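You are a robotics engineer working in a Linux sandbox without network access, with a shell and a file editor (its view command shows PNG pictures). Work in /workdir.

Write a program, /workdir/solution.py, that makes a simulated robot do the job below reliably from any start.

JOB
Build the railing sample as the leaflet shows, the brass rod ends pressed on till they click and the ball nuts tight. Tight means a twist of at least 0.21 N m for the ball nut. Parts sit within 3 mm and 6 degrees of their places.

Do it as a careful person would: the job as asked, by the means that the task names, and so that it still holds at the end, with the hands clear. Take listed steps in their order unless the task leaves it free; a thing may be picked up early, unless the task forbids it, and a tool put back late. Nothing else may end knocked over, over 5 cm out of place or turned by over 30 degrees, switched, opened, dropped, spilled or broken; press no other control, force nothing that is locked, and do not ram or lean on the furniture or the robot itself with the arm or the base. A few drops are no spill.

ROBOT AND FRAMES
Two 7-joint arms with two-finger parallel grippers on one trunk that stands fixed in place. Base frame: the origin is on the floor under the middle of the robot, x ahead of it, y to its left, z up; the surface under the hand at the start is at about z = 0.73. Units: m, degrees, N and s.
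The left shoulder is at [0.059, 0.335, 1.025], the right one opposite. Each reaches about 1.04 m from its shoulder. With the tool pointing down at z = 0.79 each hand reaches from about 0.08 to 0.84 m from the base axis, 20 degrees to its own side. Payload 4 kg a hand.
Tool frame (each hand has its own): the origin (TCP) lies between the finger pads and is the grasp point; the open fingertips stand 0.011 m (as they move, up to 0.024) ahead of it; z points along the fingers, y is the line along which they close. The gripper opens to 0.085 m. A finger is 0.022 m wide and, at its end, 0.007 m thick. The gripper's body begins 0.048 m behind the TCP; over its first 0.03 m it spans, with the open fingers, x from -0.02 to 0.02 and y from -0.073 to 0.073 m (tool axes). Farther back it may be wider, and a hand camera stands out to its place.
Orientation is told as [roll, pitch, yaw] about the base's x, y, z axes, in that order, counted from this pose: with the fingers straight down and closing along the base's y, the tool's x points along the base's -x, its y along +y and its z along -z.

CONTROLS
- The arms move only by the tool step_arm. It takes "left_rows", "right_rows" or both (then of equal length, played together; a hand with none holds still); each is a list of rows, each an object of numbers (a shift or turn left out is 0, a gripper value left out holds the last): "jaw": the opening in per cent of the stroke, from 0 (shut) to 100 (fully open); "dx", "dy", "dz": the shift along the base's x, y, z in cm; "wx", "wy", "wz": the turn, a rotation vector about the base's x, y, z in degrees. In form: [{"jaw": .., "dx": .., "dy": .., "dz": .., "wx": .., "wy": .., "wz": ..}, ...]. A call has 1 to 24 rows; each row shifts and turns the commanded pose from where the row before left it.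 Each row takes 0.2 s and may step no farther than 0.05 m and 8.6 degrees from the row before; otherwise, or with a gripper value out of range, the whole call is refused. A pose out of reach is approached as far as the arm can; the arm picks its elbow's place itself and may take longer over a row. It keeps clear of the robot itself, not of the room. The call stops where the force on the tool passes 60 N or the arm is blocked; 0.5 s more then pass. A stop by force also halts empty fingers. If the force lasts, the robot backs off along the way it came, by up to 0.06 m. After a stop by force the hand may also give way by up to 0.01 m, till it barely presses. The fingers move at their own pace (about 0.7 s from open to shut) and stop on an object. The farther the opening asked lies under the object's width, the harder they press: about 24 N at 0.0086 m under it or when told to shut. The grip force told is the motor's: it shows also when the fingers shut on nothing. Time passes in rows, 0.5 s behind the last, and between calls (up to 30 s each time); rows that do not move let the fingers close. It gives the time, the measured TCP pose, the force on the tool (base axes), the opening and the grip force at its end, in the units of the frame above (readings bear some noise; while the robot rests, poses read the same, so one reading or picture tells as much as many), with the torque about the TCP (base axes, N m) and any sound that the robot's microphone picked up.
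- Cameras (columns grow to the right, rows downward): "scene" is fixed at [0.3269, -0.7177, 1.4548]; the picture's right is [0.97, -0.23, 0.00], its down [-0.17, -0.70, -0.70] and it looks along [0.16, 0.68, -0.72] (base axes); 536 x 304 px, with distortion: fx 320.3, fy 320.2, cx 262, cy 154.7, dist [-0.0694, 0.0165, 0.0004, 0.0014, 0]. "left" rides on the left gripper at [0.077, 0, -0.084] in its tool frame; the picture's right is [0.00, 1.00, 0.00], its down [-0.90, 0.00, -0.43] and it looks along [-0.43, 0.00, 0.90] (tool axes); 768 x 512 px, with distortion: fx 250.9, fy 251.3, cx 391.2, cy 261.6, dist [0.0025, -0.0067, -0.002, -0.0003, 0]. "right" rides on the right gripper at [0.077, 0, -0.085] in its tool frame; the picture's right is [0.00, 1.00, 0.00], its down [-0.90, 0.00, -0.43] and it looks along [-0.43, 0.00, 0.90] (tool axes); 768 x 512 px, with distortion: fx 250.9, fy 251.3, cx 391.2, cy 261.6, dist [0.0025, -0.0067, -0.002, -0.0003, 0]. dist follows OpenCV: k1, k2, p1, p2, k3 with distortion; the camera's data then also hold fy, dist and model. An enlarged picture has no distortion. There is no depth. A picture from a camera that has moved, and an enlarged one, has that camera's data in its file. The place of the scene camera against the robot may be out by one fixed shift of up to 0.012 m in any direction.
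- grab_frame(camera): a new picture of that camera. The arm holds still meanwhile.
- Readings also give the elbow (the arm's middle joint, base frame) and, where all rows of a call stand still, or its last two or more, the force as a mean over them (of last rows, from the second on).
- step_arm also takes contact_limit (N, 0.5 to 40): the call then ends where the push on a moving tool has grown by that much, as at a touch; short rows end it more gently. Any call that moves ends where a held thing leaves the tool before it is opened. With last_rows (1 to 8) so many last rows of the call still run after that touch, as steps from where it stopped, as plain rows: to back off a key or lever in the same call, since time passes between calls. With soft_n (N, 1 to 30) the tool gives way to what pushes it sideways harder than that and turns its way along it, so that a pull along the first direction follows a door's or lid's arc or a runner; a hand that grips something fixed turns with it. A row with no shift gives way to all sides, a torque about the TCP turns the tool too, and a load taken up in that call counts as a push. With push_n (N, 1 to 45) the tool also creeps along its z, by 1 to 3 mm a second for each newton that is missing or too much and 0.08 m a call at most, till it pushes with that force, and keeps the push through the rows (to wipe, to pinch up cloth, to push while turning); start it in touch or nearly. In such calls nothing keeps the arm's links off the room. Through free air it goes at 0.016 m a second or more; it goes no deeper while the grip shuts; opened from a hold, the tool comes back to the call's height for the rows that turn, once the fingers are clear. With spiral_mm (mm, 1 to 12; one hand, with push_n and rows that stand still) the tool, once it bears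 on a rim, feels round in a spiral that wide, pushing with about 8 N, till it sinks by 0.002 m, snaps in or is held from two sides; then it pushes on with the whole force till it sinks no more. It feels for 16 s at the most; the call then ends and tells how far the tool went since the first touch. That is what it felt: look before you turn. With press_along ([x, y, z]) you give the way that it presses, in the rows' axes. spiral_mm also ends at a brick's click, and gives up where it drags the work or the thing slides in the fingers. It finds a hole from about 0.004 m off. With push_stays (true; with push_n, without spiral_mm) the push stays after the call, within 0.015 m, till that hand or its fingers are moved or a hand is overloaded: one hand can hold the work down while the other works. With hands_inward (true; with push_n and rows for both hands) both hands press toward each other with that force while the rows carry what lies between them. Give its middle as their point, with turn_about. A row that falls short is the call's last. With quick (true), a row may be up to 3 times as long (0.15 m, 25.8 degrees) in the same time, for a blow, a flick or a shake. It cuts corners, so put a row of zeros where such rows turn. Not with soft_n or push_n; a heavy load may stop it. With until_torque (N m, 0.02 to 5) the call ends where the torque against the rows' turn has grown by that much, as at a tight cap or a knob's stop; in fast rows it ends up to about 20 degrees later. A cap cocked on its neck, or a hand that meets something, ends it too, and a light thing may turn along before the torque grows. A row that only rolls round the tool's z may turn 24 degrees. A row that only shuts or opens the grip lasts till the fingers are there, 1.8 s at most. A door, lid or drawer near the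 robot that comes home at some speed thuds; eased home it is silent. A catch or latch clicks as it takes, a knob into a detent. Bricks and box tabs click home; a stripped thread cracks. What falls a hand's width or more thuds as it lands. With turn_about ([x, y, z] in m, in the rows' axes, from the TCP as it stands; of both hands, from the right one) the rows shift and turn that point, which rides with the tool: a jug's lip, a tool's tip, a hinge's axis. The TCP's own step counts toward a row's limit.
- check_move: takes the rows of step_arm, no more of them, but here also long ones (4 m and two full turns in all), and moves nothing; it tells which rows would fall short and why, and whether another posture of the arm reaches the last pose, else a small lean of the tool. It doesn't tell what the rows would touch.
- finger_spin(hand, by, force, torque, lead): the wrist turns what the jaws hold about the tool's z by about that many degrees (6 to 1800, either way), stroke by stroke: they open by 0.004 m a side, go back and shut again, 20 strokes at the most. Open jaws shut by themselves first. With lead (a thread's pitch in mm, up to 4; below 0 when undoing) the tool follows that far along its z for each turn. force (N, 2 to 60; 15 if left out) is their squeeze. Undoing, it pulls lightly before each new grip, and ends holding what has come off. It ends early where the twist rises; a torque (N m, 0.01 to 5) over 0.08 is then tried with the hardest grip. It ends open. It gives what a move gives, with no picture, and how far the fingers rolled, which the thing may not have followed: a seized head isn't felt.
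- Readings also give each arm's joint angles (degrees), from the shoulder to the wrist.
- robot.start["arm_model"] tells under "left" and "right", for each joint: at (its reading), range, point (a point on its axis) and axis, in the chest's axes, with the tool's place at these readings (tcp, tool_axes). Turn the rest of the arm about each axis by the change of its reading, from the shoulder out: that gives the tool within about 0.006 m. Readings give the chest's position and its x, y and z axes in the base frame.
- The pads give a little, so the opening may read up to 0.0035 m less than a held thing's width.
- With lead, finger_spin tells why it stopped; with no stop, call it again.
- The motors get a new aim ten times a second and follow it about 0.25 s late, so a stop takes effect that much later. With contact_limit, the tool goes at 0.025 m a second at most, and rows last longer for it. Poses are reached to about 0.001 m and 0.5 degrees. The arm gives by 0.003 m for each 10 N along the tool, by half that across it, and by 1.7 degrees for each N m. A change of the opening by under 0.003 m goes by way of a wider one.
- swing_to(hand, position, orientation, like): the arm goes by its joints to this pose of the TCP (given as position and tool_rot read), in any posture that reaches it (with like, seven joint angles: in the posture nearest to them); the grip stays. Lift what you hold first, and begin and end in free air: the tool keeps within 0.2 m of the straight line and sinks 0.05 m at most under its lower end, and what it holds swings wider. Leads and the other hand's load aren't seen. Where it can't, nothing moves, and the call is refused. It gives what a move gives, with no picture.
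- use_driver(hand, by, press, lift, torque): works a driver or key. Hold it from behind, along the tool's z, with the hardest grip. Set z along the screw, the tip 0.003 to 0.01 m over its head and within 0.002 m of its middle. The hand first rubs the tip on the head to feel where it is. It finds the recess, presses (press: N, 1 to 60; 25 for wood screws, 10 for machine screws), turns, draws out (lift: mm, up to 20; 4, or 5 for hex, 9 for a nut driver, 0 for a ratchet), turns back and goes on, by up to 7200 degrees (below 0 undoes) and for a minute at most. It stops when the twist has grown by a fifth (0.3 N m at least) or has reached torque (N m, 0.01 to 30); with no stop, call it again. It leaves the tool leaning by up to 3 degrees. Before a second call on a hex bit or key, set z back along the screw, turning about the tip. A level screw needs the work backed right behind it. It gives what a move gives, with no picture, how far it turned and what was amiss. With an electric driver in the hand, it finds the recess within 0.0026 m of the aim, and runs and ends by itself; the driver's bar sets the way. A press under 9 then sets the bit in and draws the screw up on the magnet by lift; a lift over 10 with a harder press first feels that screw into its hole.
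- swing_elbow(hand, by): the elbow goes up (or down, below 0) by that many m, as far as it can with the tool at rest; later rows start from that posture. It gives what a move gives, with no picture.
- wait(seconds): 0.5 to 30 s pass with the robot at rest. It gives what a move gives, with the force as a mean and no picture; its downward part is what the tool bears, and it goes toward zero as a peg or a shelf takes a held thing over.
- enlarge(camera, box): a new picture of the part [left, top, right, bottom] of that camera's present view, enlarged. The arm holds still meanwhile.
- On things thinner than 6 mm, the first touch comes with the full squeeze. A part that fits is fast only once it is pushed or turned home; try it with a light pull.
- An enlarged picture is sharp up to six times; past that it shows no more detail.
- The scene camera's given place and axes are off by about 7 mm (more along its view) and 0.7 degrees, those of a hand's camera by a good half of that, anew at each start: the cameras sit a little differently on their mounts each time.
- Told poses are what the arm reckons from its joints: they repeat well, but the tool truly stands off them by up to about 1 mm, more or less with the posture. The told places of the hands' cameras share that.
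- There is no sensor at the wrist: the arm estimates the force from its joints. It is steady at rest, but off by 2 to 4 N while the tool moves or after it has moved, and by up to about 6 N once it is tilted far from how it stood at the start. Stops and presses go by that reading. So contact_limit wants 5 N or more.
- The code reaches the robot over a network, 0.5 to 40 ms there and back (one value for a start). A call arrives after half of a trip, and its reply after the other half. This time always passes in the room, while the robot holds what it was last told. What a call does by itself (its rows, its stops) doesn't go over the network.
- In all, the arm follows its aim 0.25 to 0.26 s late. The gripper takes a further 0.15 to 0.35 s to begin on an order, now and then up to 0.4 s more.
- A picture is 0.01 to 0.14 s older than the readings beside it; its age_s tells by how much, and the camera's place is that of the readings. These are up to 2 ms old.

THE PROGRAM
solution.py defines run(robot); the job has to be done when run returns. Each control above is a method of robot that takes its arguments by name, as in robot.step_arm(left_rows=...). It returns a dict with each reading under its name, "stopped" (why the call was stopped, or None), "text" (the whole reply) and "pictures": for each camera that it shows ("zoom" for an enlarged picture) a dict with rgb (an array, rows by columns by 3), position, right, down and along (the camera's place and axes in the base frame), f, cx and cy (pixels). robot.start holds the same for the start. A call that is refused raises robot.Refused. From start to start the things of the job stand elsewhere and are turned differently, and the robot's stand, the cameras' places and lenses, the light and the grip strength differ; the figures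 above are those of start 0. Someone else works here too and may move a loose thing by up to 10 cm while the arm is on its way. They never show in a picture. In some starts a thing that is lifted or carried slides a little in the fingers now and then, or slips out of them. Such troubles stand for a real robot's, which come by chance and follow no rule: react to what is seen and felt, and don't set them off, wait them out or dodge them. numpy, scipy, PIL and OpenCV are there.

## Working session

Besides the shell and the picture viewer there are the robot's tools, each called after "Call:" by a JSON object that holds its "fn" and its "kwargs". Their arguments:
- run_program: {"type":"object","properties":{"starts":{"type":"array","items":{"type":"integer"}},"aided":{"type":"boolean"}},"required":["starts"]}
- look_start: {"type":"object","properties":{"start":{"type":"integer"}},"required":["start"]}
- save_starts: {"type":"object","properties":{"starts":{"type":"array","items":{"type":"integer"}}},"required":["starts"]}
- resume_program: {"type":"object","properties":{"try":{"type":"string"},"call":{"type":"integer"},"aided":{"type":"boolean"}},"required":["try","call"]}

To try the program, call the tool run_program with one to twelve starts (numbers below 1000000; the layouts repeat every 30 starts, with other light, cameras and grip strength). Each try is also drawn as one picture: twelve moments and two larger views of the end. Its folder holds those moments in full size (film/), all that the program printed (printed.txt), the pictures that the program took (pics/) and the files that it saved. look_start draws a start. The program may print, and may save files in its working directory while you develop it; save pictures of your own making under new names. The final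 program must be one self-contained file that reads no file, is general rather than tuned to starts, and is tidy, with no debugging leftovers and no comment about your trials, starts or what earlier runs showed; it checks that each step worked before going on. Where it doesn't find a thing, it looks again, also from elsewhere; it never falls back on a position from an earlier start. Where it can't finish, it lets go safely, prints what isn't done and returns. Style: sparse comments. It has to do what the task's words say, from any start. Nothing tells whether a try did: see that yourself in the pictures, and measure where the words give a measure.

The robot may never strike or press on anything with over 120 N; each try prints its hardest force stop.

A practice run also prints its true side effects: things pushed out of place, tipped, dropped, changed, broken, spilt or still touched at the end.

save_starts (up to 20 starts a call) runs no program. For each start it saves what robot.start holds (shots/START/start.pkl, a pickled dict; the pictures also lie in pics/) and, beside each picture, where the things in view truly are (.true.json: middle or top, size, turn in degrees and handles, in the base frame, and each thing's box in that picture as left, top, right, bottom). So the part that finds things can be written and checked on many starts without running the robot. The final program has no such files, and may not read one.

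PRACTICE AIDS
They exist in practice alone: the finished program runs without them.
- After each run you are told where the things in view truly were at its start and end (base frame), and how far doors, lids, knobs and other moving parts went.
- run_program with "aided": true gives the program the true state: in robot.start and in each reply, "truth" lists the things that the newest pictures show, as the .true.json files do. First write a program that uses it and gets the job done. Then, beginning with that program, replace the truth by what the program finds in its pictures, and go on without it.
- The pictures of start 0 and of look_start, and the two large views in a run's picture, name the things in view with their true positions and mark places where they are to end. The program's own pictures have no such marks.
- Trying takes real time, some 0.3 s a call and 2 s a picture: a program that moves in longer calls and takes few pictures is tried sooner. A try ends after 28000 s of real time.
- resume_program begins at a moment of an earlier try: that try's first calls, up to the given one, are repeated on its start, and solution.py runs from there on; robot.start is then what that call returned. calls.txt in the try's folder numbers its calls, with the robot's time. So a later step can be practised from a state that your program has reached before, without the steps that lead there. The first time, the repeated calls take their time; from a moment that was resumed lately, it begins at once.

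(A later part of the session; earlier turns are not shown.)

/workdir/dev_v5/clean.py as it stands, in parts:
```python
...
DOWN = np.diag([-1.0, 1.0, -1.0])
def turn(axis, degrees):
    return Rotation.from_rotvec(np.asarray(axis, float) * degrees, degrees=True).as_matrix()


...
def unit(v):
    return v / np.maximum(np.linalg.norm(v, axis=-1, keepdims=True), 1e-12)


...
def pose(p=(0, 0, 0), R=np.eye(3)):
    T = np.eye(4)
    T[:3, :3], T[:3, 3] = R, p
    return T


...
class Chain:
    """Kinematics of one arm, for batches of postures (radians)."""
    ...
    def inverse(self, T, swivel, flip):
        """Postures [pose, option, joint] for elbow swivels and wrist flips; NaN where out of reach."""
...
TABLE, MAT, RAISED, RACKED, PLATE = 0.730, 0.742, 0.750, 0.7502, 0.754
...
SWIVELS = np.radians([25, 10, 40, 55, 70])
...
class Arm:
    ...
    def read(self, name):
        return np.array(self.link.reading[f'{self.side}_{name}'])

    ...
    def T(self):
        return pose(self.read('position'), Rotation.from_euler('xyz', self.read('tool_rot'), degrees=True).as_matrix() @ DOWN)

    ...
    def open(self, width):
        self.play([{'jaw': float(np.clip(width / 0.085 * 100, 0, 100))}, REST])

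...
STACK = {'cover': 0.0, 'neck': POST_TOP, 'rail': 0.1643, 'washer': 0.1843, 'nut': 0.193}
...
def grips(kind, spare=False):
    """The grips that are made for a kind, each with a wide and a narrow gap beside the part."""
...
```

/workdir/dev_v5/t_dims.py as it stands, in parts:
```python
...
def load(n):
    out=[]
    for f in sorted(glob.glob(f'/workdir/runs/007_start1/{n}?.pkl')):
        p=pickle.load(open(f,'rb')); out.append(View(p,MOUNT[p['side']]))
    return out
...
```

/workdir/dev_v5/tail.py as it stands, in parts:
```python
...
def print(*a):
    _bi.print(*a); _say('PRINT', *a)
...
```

View /tmp/a.png

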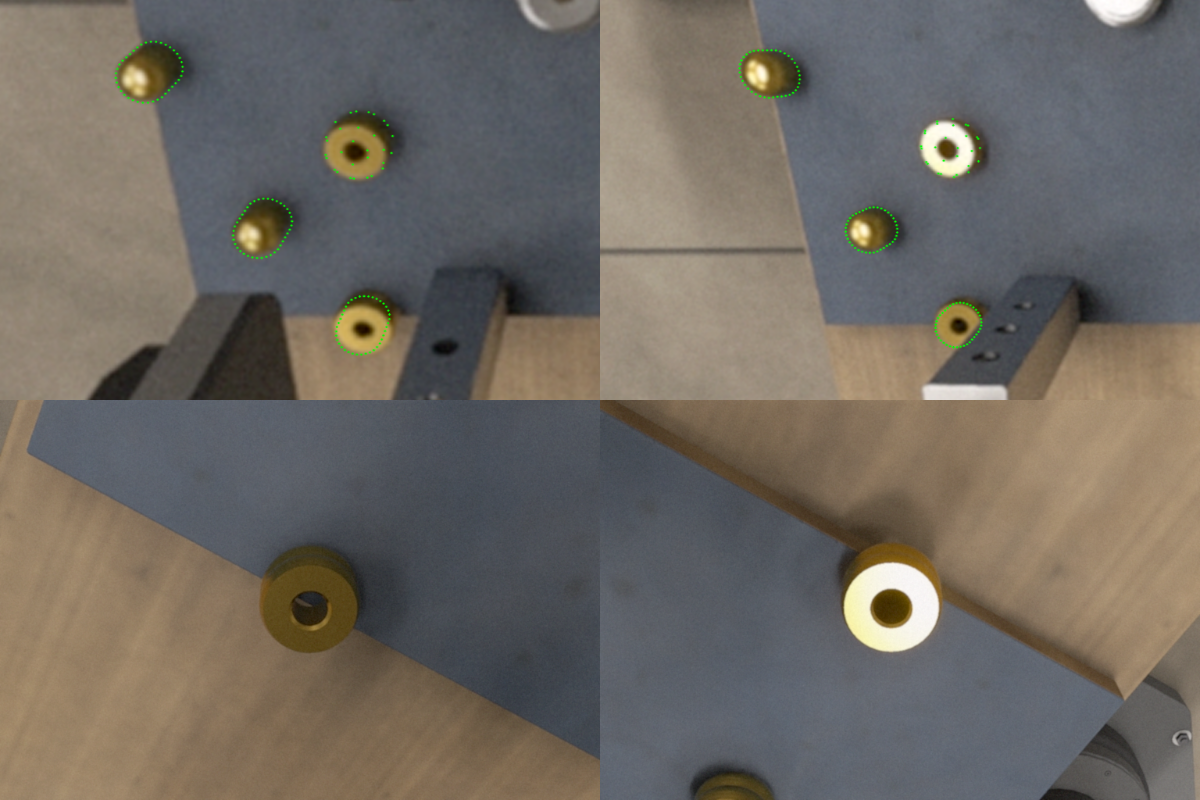

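```bash
cd /workdir && sed -n 1,125p dev/k_kin.py | sed -n '45,125p'; sed -n 1,40p dev/mock.py | cut -c1-200; ls shots
```

```text
def apply(T, points):
    return np.asarray(points) @ T[:3, :3].T + T[:3, 3]


inv = np.linalg.inv


class Chain:
    """Kinematics of one arm, for batches of postures (radians)."""

    def __init__(self, start, side):
        model = start['arm_model'][side]
        chest = pose(start['chest position'], np.array(start['chest axes']).T)
        self.at = np.radians(model['at'])
        self.low, self.high = np.radians(model['range']).T
        self.points = apply(chest, model['point'])
        self.axes = unit(np.array(model['axis']) @ chest[:3, :3].T)
        self.tool = chest @ pose(model['tcp'], Rotation.from_matrix(np.array(model['tool_axes']).T).as_matrix())
        self.cross = np.array([np.cross(np.eye(3), a) for a in self.axes])
        T, points, axes = self.forward(np.zeros((1, 7)))
        self.sense = np.sign(axes[0].sum(axis=1))
        self.upright = T[0, :3, :3]
        self.shoulder = points[0, 1]
        self.upper, self.fore, self.hand = np.diff(np.r_[points[0, 1::2, 2], T[0, 2, 3]])
        self.outward = np.sign(self.shoulder[1])

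    def forward(self, q):
        """Tool poses, joint points and joint axes."""
        n = len(q)
        R, t = np.tile(np.eye(3), (n, 1, 1)), np.zeros((n, 3))
        points, axes = np.empty((n, 7, 3)), np.empty((n, 7, 3))
        sin, cos = np.sin(q - self.at), np.cos(q - self.at)
        for j, K in enumerate(self.cross):
            points[:, j], axes[:, j] = R @ self.points[j] + t, R @ self.axes[j]
            R = R @ (np.eye(3) + sin[:, j, None, None] * K + (1 - cos[:, j, None, None]) * (K @ K))
            t = points[:, j] - R @ self.points[j]
        T = np.tile(np.eye(4), (n, 1, 1))
        T[:, :3, :3], T[:, :3, 3] = R @ self.tool[:3, :3], R @ self.tool[:3, 3] + t
        return T, points, axes

    def follow(self, q, paths):
        """Postures [path, step, joint] along tool paths, moving the joints as little as can be."""
        postures = []
        for goal in paths.swapaxes(0, 1):
            for _ in range(2):
                T, points, axes = self.forward(q)
                J = np.concatenate([np.cross(axes, T[:, None, :3, 3] - points), axes], axis=2)
                error = np.c_[goal[:, :3, 3] - T[:, :3, 3], np.cross(T[:, :3, :3], goal[:, :3, :3], axis=1).sum(axis=2) / 2]
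                q = q + (J @ np.linalg.solve(J.swapaxes(1, 2) @ J + 1e-5 * np.eye(6), error[..., None]))[..., 0]
            postures.append(q)
        return np.stack(postures, axis=1)

    def room(self, q):
        """Degrees left to the nearest joint stop, straight elbow or straight wrist."""
        stops = np.minimum(q - self.low, self.high - q).min(axis=-1)
        bends = np.minimum(q[..., 3] - np.radians(22), np.abs(q[..., 5]) - np.radians(10))
        return np.nan_to_num(np.degrees(np.minimum(stops, bends)), nan=-90)

    def inverse(self, T, swivel, flip):
        """Postures [pose, option, joint] for elbow swivels and wrist flips; NaN where out of reach."""
        line = T[:, :3, 3] - self.hand * T[:, :3, 2] - self.shoulder
        far = np.linalg.norm(line, axis=1, keepdims=True)
        n = line / far
        out = unit(np.cross(Z, n))
        up = np.cross(n, out)
        along = (self.upper ** 2 - self.fore ** 2 + far ** 2) / (2 * far)
        across = np.sqrt(np.where(along < self.upper, self.upper ** 2 - along ** 2, np.nan))
        swivel = swivel[:, None] * self.outward
        elbow = (along * n)[:, None] + across[:, None] * (np.cos(swivel) * up[:, None] + np.sin(swivel) * out[:, None])
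        angles, R = [], np.eye(3)
        for link, sign in ((elbow, 1), (line[:, None] - elbow, 1), (T[:, None, :3, 2], flip)):
            v = np.einsum('...ji,...j->...i', R, unit(link))
            a, b = np.arctan2(sign * v[..., 1], sign * v[..., 0]), sign * np.arccos(np.clip(v[..., 2], -1, 1))
            ca, sa, cb, sb = np.cos(a), np.sin(a), np.cos(b), np.sin(b)
            R = R @ np.stack([ca * cb, -sa, ca * sb, sa * cb, ca, sa * sb, -sb, 0 * a, cb], -1).reshape(a.shape + (3, 3))
            angles += [a, b]
        rest = R.swapaxes(-1, -2) @ T[:, None, :3, :3] @ self.upright.T
        return np.stack(angles + [np.arctan2(rest[..., 1, 0], rest[..., 0, 0])], -1) * self.sense
"""Kinematic mock: tests planning on random layouts, with perfect vision."""
import sys, pickle, time, traceback
exec(open('/workdir/dev/clean.py').read())
np.set_printoptions(precision=3, suppress=True, linewidth=200)
import os; THREAD = os.environ.get('THREAD')
START = pickle.load(open('/workdir/shots/0/start.pkl', 'rb'))
class Fake:
    class Refused(Exception): pass
    def __init__(s):
        s.start = START; s.chain = {h: Chain(START, h) for h in ('left', 'right')}
        s.q = {h: np.radians(START[h + '_joint angles']) for h in s.chain}; s.op = {h: .085 for h in s.chain}; s.t = 0; s.width = {h: 0 for h in s.chain}
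        s.T = {h: pose(START[h + '_position'], Rotation.from_euler('xyz', START[h + '_tool_rot'], degrees=True).as_matrix() @ DOWN) for h in s.chain}; s.calls = s.pics = 0; s.tq = 0
    def reply(s, stopped=None):
        r = dict(stopped=stopped, text='heard: snap', t=s.t); s.calls += 1
        for h in s.chain:
            r.update({h + '_position': s.T[h][:3, 3].copy(), h + '_tool_rot': Rotation.from_matrix(s.T[h][:3, :3] @ DOWN).as_euler('xyz', degrees=True), h + '_opening': s.op[h], h + '_joint angles': n
        return r
    def step_arm(s, left_rows=(), right_rows=(), **k):
        for h, rows in (('left', left_rows), ('right', right_rows)):
            assert len(rows) <= 24
            for r in rows:
                d = np.array([r.get(a, 0) for a in ('dx', 'dy', 'dz')]) / 100; w = np.array([r.get(a, 0) for a in ('wx', 'wy', 'wz')], float)
                assert np.linalg.norm(d) <= .05 and (np.linalg.norm(w) <= 8.6 or np.linalg.norm(w) < 24 and np.linalg.norm(np.cross(unit(w), s.T[h][:3, 2])) < .03), r
                if 'jaw' in r: s.op[h] = r['jaw'] * .00085 or s.width[h]; s.t += .4
                if not d.any() and not w.any(): continue
                T = pose(s.T[h][:3, 3] + d, Rotation.from_rotvec(w, degrees=True).as_matrix() @ s.T[h][:3, :3])
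                q = s.chain[h].follow(s.q[h][None], T[None, None])[0, 0]
                if np.minimum(q - s.chain[h].low, s.chain[h].high - q).min() < 0: print('   LIMIT', h, np.degrees(s.q[h]).round(), np.degrees(q).round(), [f.name for f in traceback.extract_stack()[-7:
                s.q[h], s.T[h] = q, T
        s.t += .2 * max(len(left_rows), len(right_rows)) + .5
        return s.reply()
    def wait(s, seconds): s.t += seconds; return s.reply()
    def swing_to(s, hand, position, orientation, like):
        s.q[hand] = np.radians(like); s.T[hand] = pose(position, Rotation.from_euler('xyz', orientation, degrees=True).as_matrix() @ DOWN); s.t += 4; print('   swing', hand); return s.reply()
    def swing_elbow(s, hand, by):
        c = s.chain[hand]; qs = c.inverse(s.T[hand][None], np.radians(np.arange(-10, 100)), np.ones(110))[0]; z = c.forward(qs)[1][:, 3, 2]; want = c.forward(s.q[hand][None])[1][0, 3, 2] + by
        q = qs[np.argmin(np.abs(z - want))]; q = s.q[hand] + (q - s.q[hand] + np.pi) % (2 * np.pi) - np.pi; print('   elbow', hand); s.q[hand] = np.clip(q, c.low + .01, c.high - .01); return s.reply()
    def enlarge(s, camera, box):
        s.pics += 1; return dict(text='', pictures={'zoom': START['pictures'][camera]})
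def weigh(views, kind, T, slant=0, close=False): return Thing(kind, T, .95)
0
1
2
3
4
5
6
7
8
9
```

```bash
cd /workdir && cat > /tmp/t4.py <<'E'
exec(open('/workdir/dev/clean.py').read())
import pickle
np.set_printoptions(precision=0,suppress=True,linewidth=200)
S=pickle.load(open('/workdir/shots/0/start.pkl','rb'))
c=Chain(S,'right'); print(c.upper*1000,c.fore*1000,c.hand*1000,np.degrees(c.low),np.degrees(c.high))
g=next(grips('nut')); z0=PLATE+STACK['nut']+g.T[2,3]; print('tcp z',z0)
for x in (.628,.678):
  for y in (-.01,-.02,-.07):
    for lean in (0,4,8,12):
        inward=unit((c.shoulder-[x,y,0])*[1,1,0])
        R=turn(np.cross(Z,inward),lean)@DOWN
        Ts=np.array([pose([x,y,z0+h],R) for h in (0,.008,.02,.034)])
        q=c.inverse(Ts,SWIVELS,np.ones(5))
        print(x,y,lean,'elbow',np.degrees(q[:,0,3]))
E
python /tmp/t4.py; grep -n 'swing_to\|held up\|UNWIND\|does not show\|PRINT' runs/029_start1[01467]/log.txt | cut -c10-140
```

```text
420.7687830930078 314.3228384615959 309.5010894273167 [-175. -126. -175.    2. -175. -117. -175.] [175. 126. 175. 145. 175. 117. 175.]
tcp z 0.9839866948479726
0.628 -0.01 0 elbow [32. 30. 27. 23.]
0.628 -0.01 4 elbow [42. 41. 38. 35.]
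0.628 -0.01 8 elbow [50. 49. 47. 45.]
0.628 -0.01 12 elbow [58. 57. 55. 53.]
0.628 -0.02 0 elbow [34. 33. 30. 26.]
0.628 -0.02 4 elbow [44. 43. 40. 38.]
0.628 -0.02 8 elbow [52. 51. 49. 47.]
0.628 -0.02 12 elbow [59. 58. 56. 54.]
0.628 -0.07 0 elbow [44. 43. 41. 38.]
0.628 -0.07 4 elbow [52. 51. 49. 47.]
0.628 -0.07 8 elbow [59. 58. 56. 54.]
0.628 -0.07 12 elbow [66. 65. 63. 61.]
0.678 -0.01 0 elbow [nan nan nan nan]
0.678 -0.01 4 elbow [16. 12. nan nan]
0.678 -0.01 8 elbow [32. 30. 27. 23.]
0.678 -0.01 12 elbow [43. 41. 39. 36.]
0.678 -0.02 0 elbow [nan nan nan nan]
0.678 -0.02 4 elbow [20. 18. 12. nan]
0.678 -0.02 8 elbow [34. 33. 30. 26.]
0.678 -0.02 12 elbow [44. 43. 41. 38.]
0.678 -0.07 0 elbow [20. 17. 11. nan]
0.678 -0.07 4 elbow [34. 32. 29. 25.]
0.678 -0.07 8 elbow [44. 42. 40. 37.]
0.678 -0.07 12 elbow [52. 51. 49. 47.]
start10/log.txt:52:   257 c124 p32 PRINT cover 1: the cover would not go home
start10/log.txt:82:   382 c180 p45 PRINT cover 2: swing_to was refused: it found no way there; nothing moved
start10/log.txt:131:   594 c277 p63 PRINT rod 2: swing_to was refused: it found no way there; nothing moved
start10/log.txt:133:   606 c282 p64 PRINT rod 2: swing_to was refused: it found no way there; nothing moved
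start10/log.txt:135:   621 c288 p65 PRINT rod 2: swing_to was refused: it found no way there; nothing moved
start10/log.txt:137:   634 c295 p67 PRINT rod 2: the left arm was held up on its way
start10/log.txt:288:  1143 c571 p117 PRINT nut 1: the nut slipped out
start10/log.txt:292:  1172 c585 p123 PRINT nut 1: the nut is not where it seemed to be
start10/log.txt:335:  1532 c735 p151 PRINT nut 2: swing_to was refused: it found no way there; nothing moved
start10/log.txt:364:  1769 c839 p159 PRINT the sample is built
start11/log.txt:23:   152 c75 p25 PRINT post 1: it does not show in its place
start11/log.txt:161:   720 c341 p78 PRINT end 2: the end is not where it seemed to be
start11/log.txt:207:   907 c433 p96 PRINT neck 1: the neck slipped out
start11/log.txt:326:  1550 c749 p137 PRINT the sample is built
start14/log.txt:127:   597 c276 p59 PRINT end 1: the end slipped out
start14/log.txt:140:   637 c297 p65 PRINT end 1: the end slipped out
start14/log.txt:253:  1017 c490 p107 PRINT neck 2: the neck slipped out
start14/log.txt:305:  1164 c575 p127 PRINT washer 2: the washer slipped out
start14/log.txt:384:  1698 c825 p158 PRINT the sample is built
start16/log.txt:43:   233 c110 p36 PRINT cover 1: the right arm was held up on its way
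start16/log.txt:276:  1234 c639 p104 PRINT the sample is built
start17/log.txt:145:   618 c312 p76 PRINT end 2: the end does not lie as it seemed to
start17/log.txt:168:   710 c359 p87 PRINT end 3: the end is not where it seemed to be
start17/log.txt:313:  1408 c713 p131 PRINT the sample is built
```

```bash
cd /workdir && sed -n '76,86p;122,146p;331,338p' runs/029_start10/log.txt | cut -c1-170; echo; sed -n '36,47p' runs/029_start16/log.txt | cut -c1-170; echo;  sed -n '12,40p' runs/029_start11/log.txt | cut -c1-170; sed -n '108,111p' runs/029_start16/calls.txt
```

```text
   346 c167 p43   plan right cover  [541.5 406.3 749. ] None
   350 c169 p44   weigh cover [43] 0.82 moved [ 0.4  0.2 -0. ] err [-0.1  0.5 -0. ] tilt 0/0
   350 c169 p44   plan left cover  [541.9 406.5 749. ] (0, 40, 2, 68, True)
   354 c172 p45   weigh cover [43, 44] 0.85 moved [ 0.1  0.1 -0.2] err [ 0.   0.5 -0.2] tilt 0/0
   357 c174 p45   advance True gap 0.3 off [0.1 0.3 0.3] F [2.2 0.5 1.2] 
   359 c175 p45   shut left 52.0 29.5
   382 c180 p45 PRINT cover 2: swing_to was refused: it found no way there; nothing moved
   396 c185 p46   regrip cover 45 shift [0.4 0.9 0.2] turn [-0.   0.2  0. ] sup 0.33>0.75 err [-0.5  0.2 -0.6] tilt 0/0
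   402 c190 p46   advance True gap -0.4 off [-0.5 -0.1 -0.4] F [ 1.3 -0.2  2.4] stop
   404 c192 p46   traced False False
   404 c192 p46   plan left cover  [582.9 289.6 749. ] (0, 40, 3, 68, True)
   543 c255 p60   plan left rod  [416.6 299.  759. ] (0, 110, 1, 26, True)
   550 c258 p61   weigh rod [59, 60] 0.58 moved [ 0.3 -0.6 -0.1] err [-0.1  0.4 -0.1] tilt 90/90
   554 c260 p61   advance True gap -0.5 off [ 0.2  0.  -0.5] F [2.1 1.  1.4] 
   555 c261 p61   shut left 9.5 29.6
   558 c264 p62   regrip rod 61 shift [ 0.1  0.1 -0.1] turn [-0.  -0.2 -0. ] sup 0.48>0.52 err [0.3 0.9 0.1] tilt 90/90
   570 c267 p62   advance True gap 0.8 off [ 0.6  0.8 -0.8] F [1.5 1.7 0.5] 
   573 c270 p62   shut left 0.0 22.7
   579 c272 p62   push_rod from 29 to 0.0
   583 c275 p63   gauge left 62 moved [ 0.4 -0.2] yaw -0.26 sup 0.79 top [-0.2 -0.2] top [0.1 0.5]
   594 c277 p63 PRINT rod 2: swing_to was refused: it found no way there; nothing moved
   602 c281 p64   gauge left 63 moved [-0.5  0.5] yaw -0.14 sup 0.80 top [-0.  -0.5] top [0.6 0.3]
   606 c282 p64 PRINT rod 2: swing_to was refused: it found no way there; nothing moved
   612 c286 p65   gauge left 64 moved [-0.4 -0.1] yaw -0.12 sup 0.80 top [-0.  -0.5] top [-0.8  0.4]
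   621 c288 p65 PRINT rod 2: swing_to was refused: it found no way there; nothing moved
   629 c292 p66   gauge left 65 moved [0.4 0.4] yaw -0.18 sup 0.79 top [ 0.3 -0.5] top [-0.2  0.3]
   634 c295 p67 PRINT rod 2: the left arm was held up on its way
   638 c299 p68   gauge left 67 moved [-0.1 -0.6] yaw -0.16 sup 0.79 top [-0.1 -0.5] top [0.6 0.3]
   645 c303 p70   shown rod 68 0.47 #1 at -43 err [-0.7 -0.1  1.3] tilt 90/90
   645 c303 p70   shown rod 69 0.54 #1 at -43 err [-0.7 -0.1  1.3] tilt 90/90
   645 c303 p70   traced True False
   648 c304 p70   shut left 0.0 16.1
   670 c311 p70   push_rod from 180 to 0.2
   674 c314 p71   gauge left 70 moved [-0.   0.4] yaw -0.25 sup 0.80 top [-0.5  0.1] top [-0.1  0.5]
   677 c316 p72   shown rod 71 0.56 #0 at -45 err [-1.1  0.7  1.3] tilt 90/90
   677 c316 p72 INSTALL rod 2 cpu 67
  1487 c725 p150   plan left nut aside 0 [583.8 -51.3 757.9] (18, 45, 1, 50, True)
  1500 c728 p151   weigh nut [147, 148, 149, 150] 0.55 moved [-0.4 -0.  -0.1] err [-0.7  0.7  0.8] tilt 76/77
  1504 c730 p151   advance True gap 0.4 off [ 0.4 -0.1  0.4] F [4.7 2.5 1.2] 
  1505 c731 p151   shut left 32.8 29.8
  1532 c735 p151 PRINT nut 2: swing_to was refused: it found no way there; nothing moved
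  1540 c739 p152   regrip nut 151 shift [-0.4  0.5  0. ] turn [-0.  0.  0.] sup 0.46>0.64 err [-0.2 -1.3  0. ] tilt 0/2
  1547 c745 p152   advance False gap 0.7 off [-0.4  0.   0.7] F [1.8 1.3 2.1] stop
  1549 c747 p152   traced False False

   226 c106 p35 INSTALL cover 0 cpu 50
   226 c106 p35   plan left cover  [288.6 357.7 748.9] (1, 40, 3, 68, True)
   226 c106 p35   plan right cover  [288.6 357.7 748.9] (0, 40, 2, 68, True)
   226 c106 p35   plan left cover  [589.3 156.6 749. ] (0, 40, 1, 68, True)
   226 c106 p35   plan right cover  [589.3 156.6 749. ] None
   230 c108 p36   weigh cover [35] 0.76 moved [0.7 0.8 0. ] err [ 0.3  0.6 -0.1] tilt 0/0
   230 c108 p36   plan right cover  [289.3 358.6 748.9] (0, 40, 1, 68, True)
   233 c110 p36 PRINT cover 1: the right arm was held up on its way
   236 c112 p36   traced False False
   236 c112 p36   plan left cover  [289.3 358.6 748.9] (0, 40, 3, 68, True)
   236 c112 p36   plan right cover  [289.3 358.6 748.9] (0, 40, 1, 68, True)
   236 c112 p36   plan left cover  [589.3 156.6 749. ] (0, 40, 1, 68, True)

    92 c47 p21   weigh post [19, 20] 0.61 moved [-0. -0.  0.] err [ 1.  -0.1  0. ] tilt 0/0
    99 c51 p21   advance True gap 0.5 off [-0.3 -0.2  0.5] F [-2.4 -0.6 -0.4] 
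   100 c52 p21   shut right 30.0 22.5
   118 c57 p22   regrip post 21 shift [-0.  -0.1 -0. ] turn [ 0.  0. -0.] sup 0.23>0.23 err [ 0.5  0.9 27.7] tilt 0/12
   126 c64 p22   advance False gap 36.3 off [ 1.9 -0.2 36.3] F [-2.3  1.5 -3.7] stop
   134 c65 p22   reply ['the right tool went since the first touch: [0.004, -0.0044, -0.0394]', 'stopped in row 2 (right hand): it sank and bears again, or is held from t
   135 c66 p22   advance True gap -2.4 off [ 5.8 -4.2 -2.4] F [-2.  -0.2 -4.8] 
   148 c71 p23   gauge right 22 moved [ 0.1 -0.1] yaw 0.10 sup 0.75 top [-0.1 -0.1]
   148 c71 p23   shown post 22 -0.00 #0 at -23 err [-80.4  -8.3  98.2] tilt 0/90
   150 c73 p24   shown post 23 -0.01 #0 at -45 err [-80.4  -8.3  98.2] tilt 0/90
   152 c75 p25   shown post 24 0.00 #0 at -43 err [-80.4  -8.3  98.2] tilt 0/90
   152 c75 p25 PRINT post 1: it does not show in its place
   157 c79 p26   gauge right 25 moved [-0.   0.2] yaw 0.01 sup 0.76
   161 c83 p28   shown post 25 -0.00 #0 at -27 err [-80.3  -8.1  98.2] tilt 0/90
   161 c83 p28   shown post 26 -0.07 #0 at -57 err [-80.3  -8.1  98.2] tilt 0/90
   161 c83 p28   shown post 27 -0.05 #0 at -56 err [-80.3  -8.1  98.2] tilt 0/90
   161 c83 p28   perched None
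   161 c83 p28   traced False True
   177 c90 p31   hunt post [('post', 0.49, 'err [ 0.8 -0.3 -0. ] tilt 0/0'), ('post', np.float64(0.71), 'err [ 0.9 -1.9 -0.8] tilt 90/90')]
   177 c90 p31   plan left post  [715.8  95.7 843. ] (1, 45, 1, 46, True)
   177 c90 p31   plan right post  [715.8  95.7 843. ] (1, 45, 1, 46, True)
   191 c93 p32   weigh post [31] 0.48 moved [ 0.1  0.1 -0. ] err [ 0.8 -0.2 -0. ] tilt 0/0
   191 c93 p32   plan right post  [715.8  95.8 843. ] (1, 45, 1, 46, True)
   195 c96 p33   weigh post [31, 32] 0.59 moved [-0.1  0.   0. ] err [ 0.7 -0.2 -0. ] tilt 0/0
   201 c100 p33   advance True gap -0.4 off [ 0.7  0.3 -0.4] F [-3.7  0.3 -2.9] 
   203 c101 p33   shut right 30.0 22.5
   208 c104 p34   regrip post 33 shift [ 0.2 -0.   0.1] turn [-0.   0.2  0. ] sup 0.59>0.58 err [-0.1  0.3 -0.5] tilt 0/0
   213 c108 p34   advance True gap -0.7 off [-0.3 -0.  -0.7] F [-3.6 -0.4 -2.6] 
   219 c112 p35   gauge right 34 moved [-0.2 -0.2] yaw 0.08 sup 0.76 top [0.6 0.2]
108 229.7 s enlarge
109 231.1 s step_arm
110 233.1 s step_arm
111 234.6 s wait
```

```bash
cd /workdir && sed -n 40,100p dev/mock.py | cut -c1-260; grep -c UNWIND runs/02[5-9]_*/log.txt | grep -v ':0' | tr '\n' ' '; sed -n '176,181p;274,297p' runs/029_start10/calls.txt | tr '\n' ';'
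```

```text
def weigh(views, kind, T, slant=0, close=False): return Thing(kind, T, .95)
def study(views, thing, mat):
    tilt = np.degrees(np.arccos(np.clip(thing.T[2, 2], -1, 1)))
    if thing.kind in ('cover', 'washer', 'rail') and 20 < tilt < 78 and getattr(thing, 'put', 0):
        axis = unit(np.cross(thing.T[:3, 2], Z)); return Thing(thing.kind, resting(thing.shape, turn(axis, tilt) @ thing.T[:3, :3], thing.middle[:2], MAT), .7)
    return Thing(thing.kind, thing.T, .7, any(abs(tilt - t) < 2 for t, _ in RESTS[thing.kind]))
def regrip(view, tool, thing): return thing.grip
def locate(view, frame, T, reach): return T
def fit(views, shape, T, *a): return T
def support(*a): return .7
def drilled(views, T): return T
View.agreement = lambda *a: (np.array([.7]), 1)
def layout(seed):
    g = np.random.default_rng(seed)
    P = pose([g.choice([.428, .478, .528, .578]), g.choice([-.09, -.04, .01, .06, .11]), PLATE]); mat = Thing('mat', shifted(P, [-.015, 0, MAT - PLATE]))
    fix = [Thing('plate', P), Thing('leaflet', shifted(mat.T, [.27 + g.uniform(-.04, .04), g.uniform(-.05, .05), -.01]) @ pose(R=turn(Z, g.uniform(-12, 12)))), Thing('rack', shifted(P, [-.061, .288, -.012]))]
    fix += [Thing('block', shifted(P, [.11, y, -.012])) for y in (-.21, -.28)]
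    loose = [Thing('rod', fix[2].T @ s) for s in SLOTS] + [Thing('washer', shifted(P, [-.045, y, -.004])) for y in (-.2, -.27)]
    for kind, n, xs, ys in (('rail', 1, (-.19, .12), (-.05, .2)), ('post', 2, (-.2, .2), (-.42, .03)), ('cover', 2, (-.17, .2), (0, .4)), ('nut', 2, (-.2, .21), (-.42, .03)), ('neck', 2, (-.2, .18), (-.42, .06)), ('end', 3, (-.2, .18), (-.42, .06))):
        while n:
            xy = P[:2, 3] + [g.uniform(*xs), g.uniform(*ys)]; tilt = 0
            if kind in ('post', 'nut', 'end', 'neck', 'cover') and g.random() < .06: tilt = RESTS[kind][-1][0]; xy = P[:2, 3] + ([g.uniform(-.15, .2), -g.uniform(.45, .58)] if g.random() < .6 else [g.uniform(.2, .3), -g.uniform(.25, .45)])
            yaw = g.uniform(0, 360) if kind != 'rail' else g.uniform(-20, 20)
            t = Thing(kind, resting(SHAPES[kind], turn(Z, yaw) @ turn(Y, tilt), xy, MAT)); e = inside(mat, t.cloud)
            if e.max() < 0: t.T = shifted(t.T, [0, 0, TABLE - MAT])
            elif inside(mat, t.middle) < .005: continue
            if cKDTree(np.vstack([o.cloud[:, :2] for o in fix + loose])).query(t.cloud[:, :2])[0].min() > .02: loose.append(t); n -= 1
    return P, mat, fix, loose
_unwind = Arm.unwind
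def unwind(self, goals, points):
    q = np.radians(self.read('joint angles')); T, pts, _ = self.chain.forward(q[None])
    ok = self.passes; self.passes = lambda *a: True; r = self.route(q, self.T, goals, points); self.passes = ok
    qs = self.chain.inverse(self.T[None], SWIVELS, np.ones(5))[0]
    print('   UNWIND', self.side, self.held and self.held.kind, [f.name for f in traceback.extract_stack()[-4:-2]], 'q', np.degrees(q).round(), 'from', coordinates(self.T)[:3].round(2), 'to', goals[0][0][:3, 3].round(2), len(goals), 'blocked' if r else 'joints
          'elbow', [int(self.chain.room(k) > 3 and bool(self.route(k, self.T, goals, points))) for k in qs])
    return _unwind(self, goals, points)
Arm.unwind = unwind
def trial(seed):
    P, mat, fix, loose = layout(seed); robot = Fake(); t0 = time.process_time(); notes = []
    class J(Job):
        def explore(self):
            for arm in self.arms:
                self.use(arm); side = arm.chain.outward
                v = [self.look(arm, Thing('plate', P).box(.02), .38 if y % 180 == 0 else .34, [y]) for y in np.arange(0, 360, 90) * side]
                t = self.tiles(arm, P[:3, 3], (0.0, 0.17, 0.33, 0.5) if side > 0 else (0.05, 0.22, 0.39, 0.56))
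                if not all(v) or len(t) < 4: notes.append(f'views {arm.side} {[bool(x) for x in v]} {len(t)}')
            self.plate, self.mat, self.fixtures, self.loose = fix[0], mat, fix, loose; self.ground = Ground(mat, fix[0])
        def pick(self, plan, views):
            robot.width[plan.arm.side] = plan.grip.width; super().pick(plan, views)
            if plan.cost > 8: notes.append(f'{plan.thing.kind} cost {plan.cost:.0f}')
        def push_rod(self, i, out=0):
            robot.width['left'] = 0; r = super().push_rod(i, out)
            if THREAD and i not in self.__dict__.setdefault('thr', set()):
                self.thr.add(i); self.left.shift([0, .033, 0]); robot.width['left'] = .01; return .03
            return r
        def set_down(self, arm, course):
            notes.append(f'restage {arm.held.kind} {(arm.held.middle - P[:3, 3]).round(2)} t{arm.held.T[2, 2]:.1f}>{course[0][0][2, 2]:.1f}'); arm.held.put = 1; super().set_down(arm, course)
        def sides(self, kind):
            vs, a = [], []
            for v in super().sides(kind):
                eye = apply(self.active.T @ self.active.camera, np.zeros(3)) - P[:3, 3] - .1 * Z; a.append(round(np.degrees(np.arctan2(eye[0], eye[2])))); vs.append(v)
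runs/025_start4/log.txt:1 runs/027_start63/log.txt:1 runs/027_start66/log.txt:2 runs/029_start19/log.txt:1 176 360.0 s step_arm;177 366.4 s step_arm;178 371.8 s step_arm;179 377.1 s step_arm;180 382.0 s step_arm;181 383.6 s wait;274 583.1 s step_arm;275 583.2 s enlarge;276 589.2 s step_arm;277 593.9 s step_arm;278 595.5 s wait;279 596.9 s step_arm;280 601.5 s step_arm;281 601.5 s enlarge;282 605.6 s step_arm;283 607.2 s wait;284 608.5 s step_arm;285 612.0 s step_arm;286 612.1 s enlarge;287 619.2 s step_arm;288 620.8 s step_arm;289 622.4 s wait;290 624.0 s step_arm;291 629.2 s step_arm;292 629.3 s enlarge;293 631.6 s step_arm;294 631.6 s enlarge;295 633.7 s step_arm;296 635.3 s wait;297 636.6 s step_arm;
```

```bash
cd /workdir && cp dev/clean.py solution.py && cat >> solution.py <<'E'

def run(robot):
    np.set_printoptions(precision=0, suppress=True, linewidth=200)
    import pickle
    pickle.dump({k: v for k, v in robot.start.items() if k != 'pictures'}, open('state.pkl', 'wb'))
    for s in ('left', 'right'): print(s, robot.start[s + '_joint angles'], robot.start[s + '_position'], robot.start[s + '_tool_rot'], robot.start[s + '_elbow'])
    print(list(robot.start))
E
```

```text
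(no output)
```

Call:
{"fn": "resume_program", "kwargs": {"try": "029_start10", "call": 180}}

```text
start 10: the program ran to its end; ended at 382 s after 0 calls; force stops 0; side effects: rail cover1 is still touched; picture: runs/030_start10/film.png
truly, at the start (base frame, m): square post middle [0.65, 0.125, 0.843], turned 107.0 degrees; square cover middle [0.656, 0.309, 0.749], turned -64.0 degrees; brass neck middle [0.518, -0.308, 0.749], turned 86.0 degrees; stepped washer middle [0.433, -0.19, 0.754], turned -90.0 degrees; square post middle [0.595, -0.391, 0.843], turned 108.0 degrees; square cover middle [0.542, 0.406, 0.749], turned 119.0 degrees; brass neck middle [0.59, 0.011, 0.749], turned -56.0 degrees; stepped washer middle [0.433, -0.26, 0.754], turned -90.0 degrees; handrail middle [0.389, 0.053, 0.752], turned 95.0 degrees; cross rod middle [0.357, 0.298, 0.759], turned 0.0 degrees; cross rod middle [0.417, 0.298, 0.759], turned 0.0 degrees; cross rod middle [0.477, 0.298, 0.759], turned 0.0 degrees; ball nut middle [0.621, -0.116, 0.763], turned 26.0 degrees; ball nut middle [0.697, -0.248, 0.751], turned 125.0 degrees; brass rod end middle [0.556, -0.202, 0.752], turned -85.0 degrees; brass rod end middle [0.553, -0.038, 0.752], turned -158.0 degrees
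truly, at the end (base frame, m): square post middle [0.478, -0.069, 0.855], turned 90.0 degrees; square cover middle [0.478, 0.09, 0.761], turned -180.0 degrees; brass neck middle [0.518, -0.308, 0.749], turned 86.0 degrees; stepped washer middle [0.433, -0.19, 0.754], turned -90.0 degrees; square post middle [0.479, 0.091, 0.855], turned 90.0 degrees; square cover middle [0.391, 0.418, 1.119], turned 62.0 degrees; brass neck middle [0.59, 0.011, 0.749], turned -56.0 degrees; stepped washer middle [0.433, -0.26, 0.754], turned -90.0 degrees; handrail middle [0.389, 0.053, 0.752], turned 95.0 degrees; cross rod middle [0.357, 0.298, 0.759], turned 0.0 degrees; cross rod middle [0.417, 0.298, 0.759], turned 0.0 degrees; cross rod middle [0.477, 0.298, 0.759], turned 0.0 degrees; ball nut middle [0.621, -0.116, 0.763], turned 26.0 degrees; ball nut middle [0.697, -0.248, 0.751], turned 125.0 degrees; brass rod end middle [0.556, -0.202, 0.752], turned -85.0 degrees; brass rod end middle [0.553, -0.038, 0.752], turned -158.0 degrees
left [40.1, 46.1, 124.7, 87.1, 138.6, -116.2, -168.1] [0.3897, 0.4156, 1.1392] [0.0, 0.2, -118.3] [0.3051, 0.144, 1.313]
right [-30.9, 0.3, 15.5, 96.1, 0.1, 83.6, 136.6] [0.2799, -0.5598, 1.101] [-0.2, -0.2, -89.8] [0.061, -0.3369, 1.4459]
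['stopped', 'text', 't', 'left_position', 'left_tool_rot', 'left_wrist_force', 'left_mean force', 'left_wrist_torque', 'left_opening', 'left_grasp_force', 'left_joint angles', 'left_elbow', 'right_position', 'right_tool_rot', 'right_wrist_force', 'right_mean force', 'right_wrist_torque', 'right_opening', 'right_grasp_force', 'right_joint angles', 'right_elbow', "left joints allow a turn about the tool's z of", 'chest position', 'chest axes', 'pictures', 'arm_model']
```

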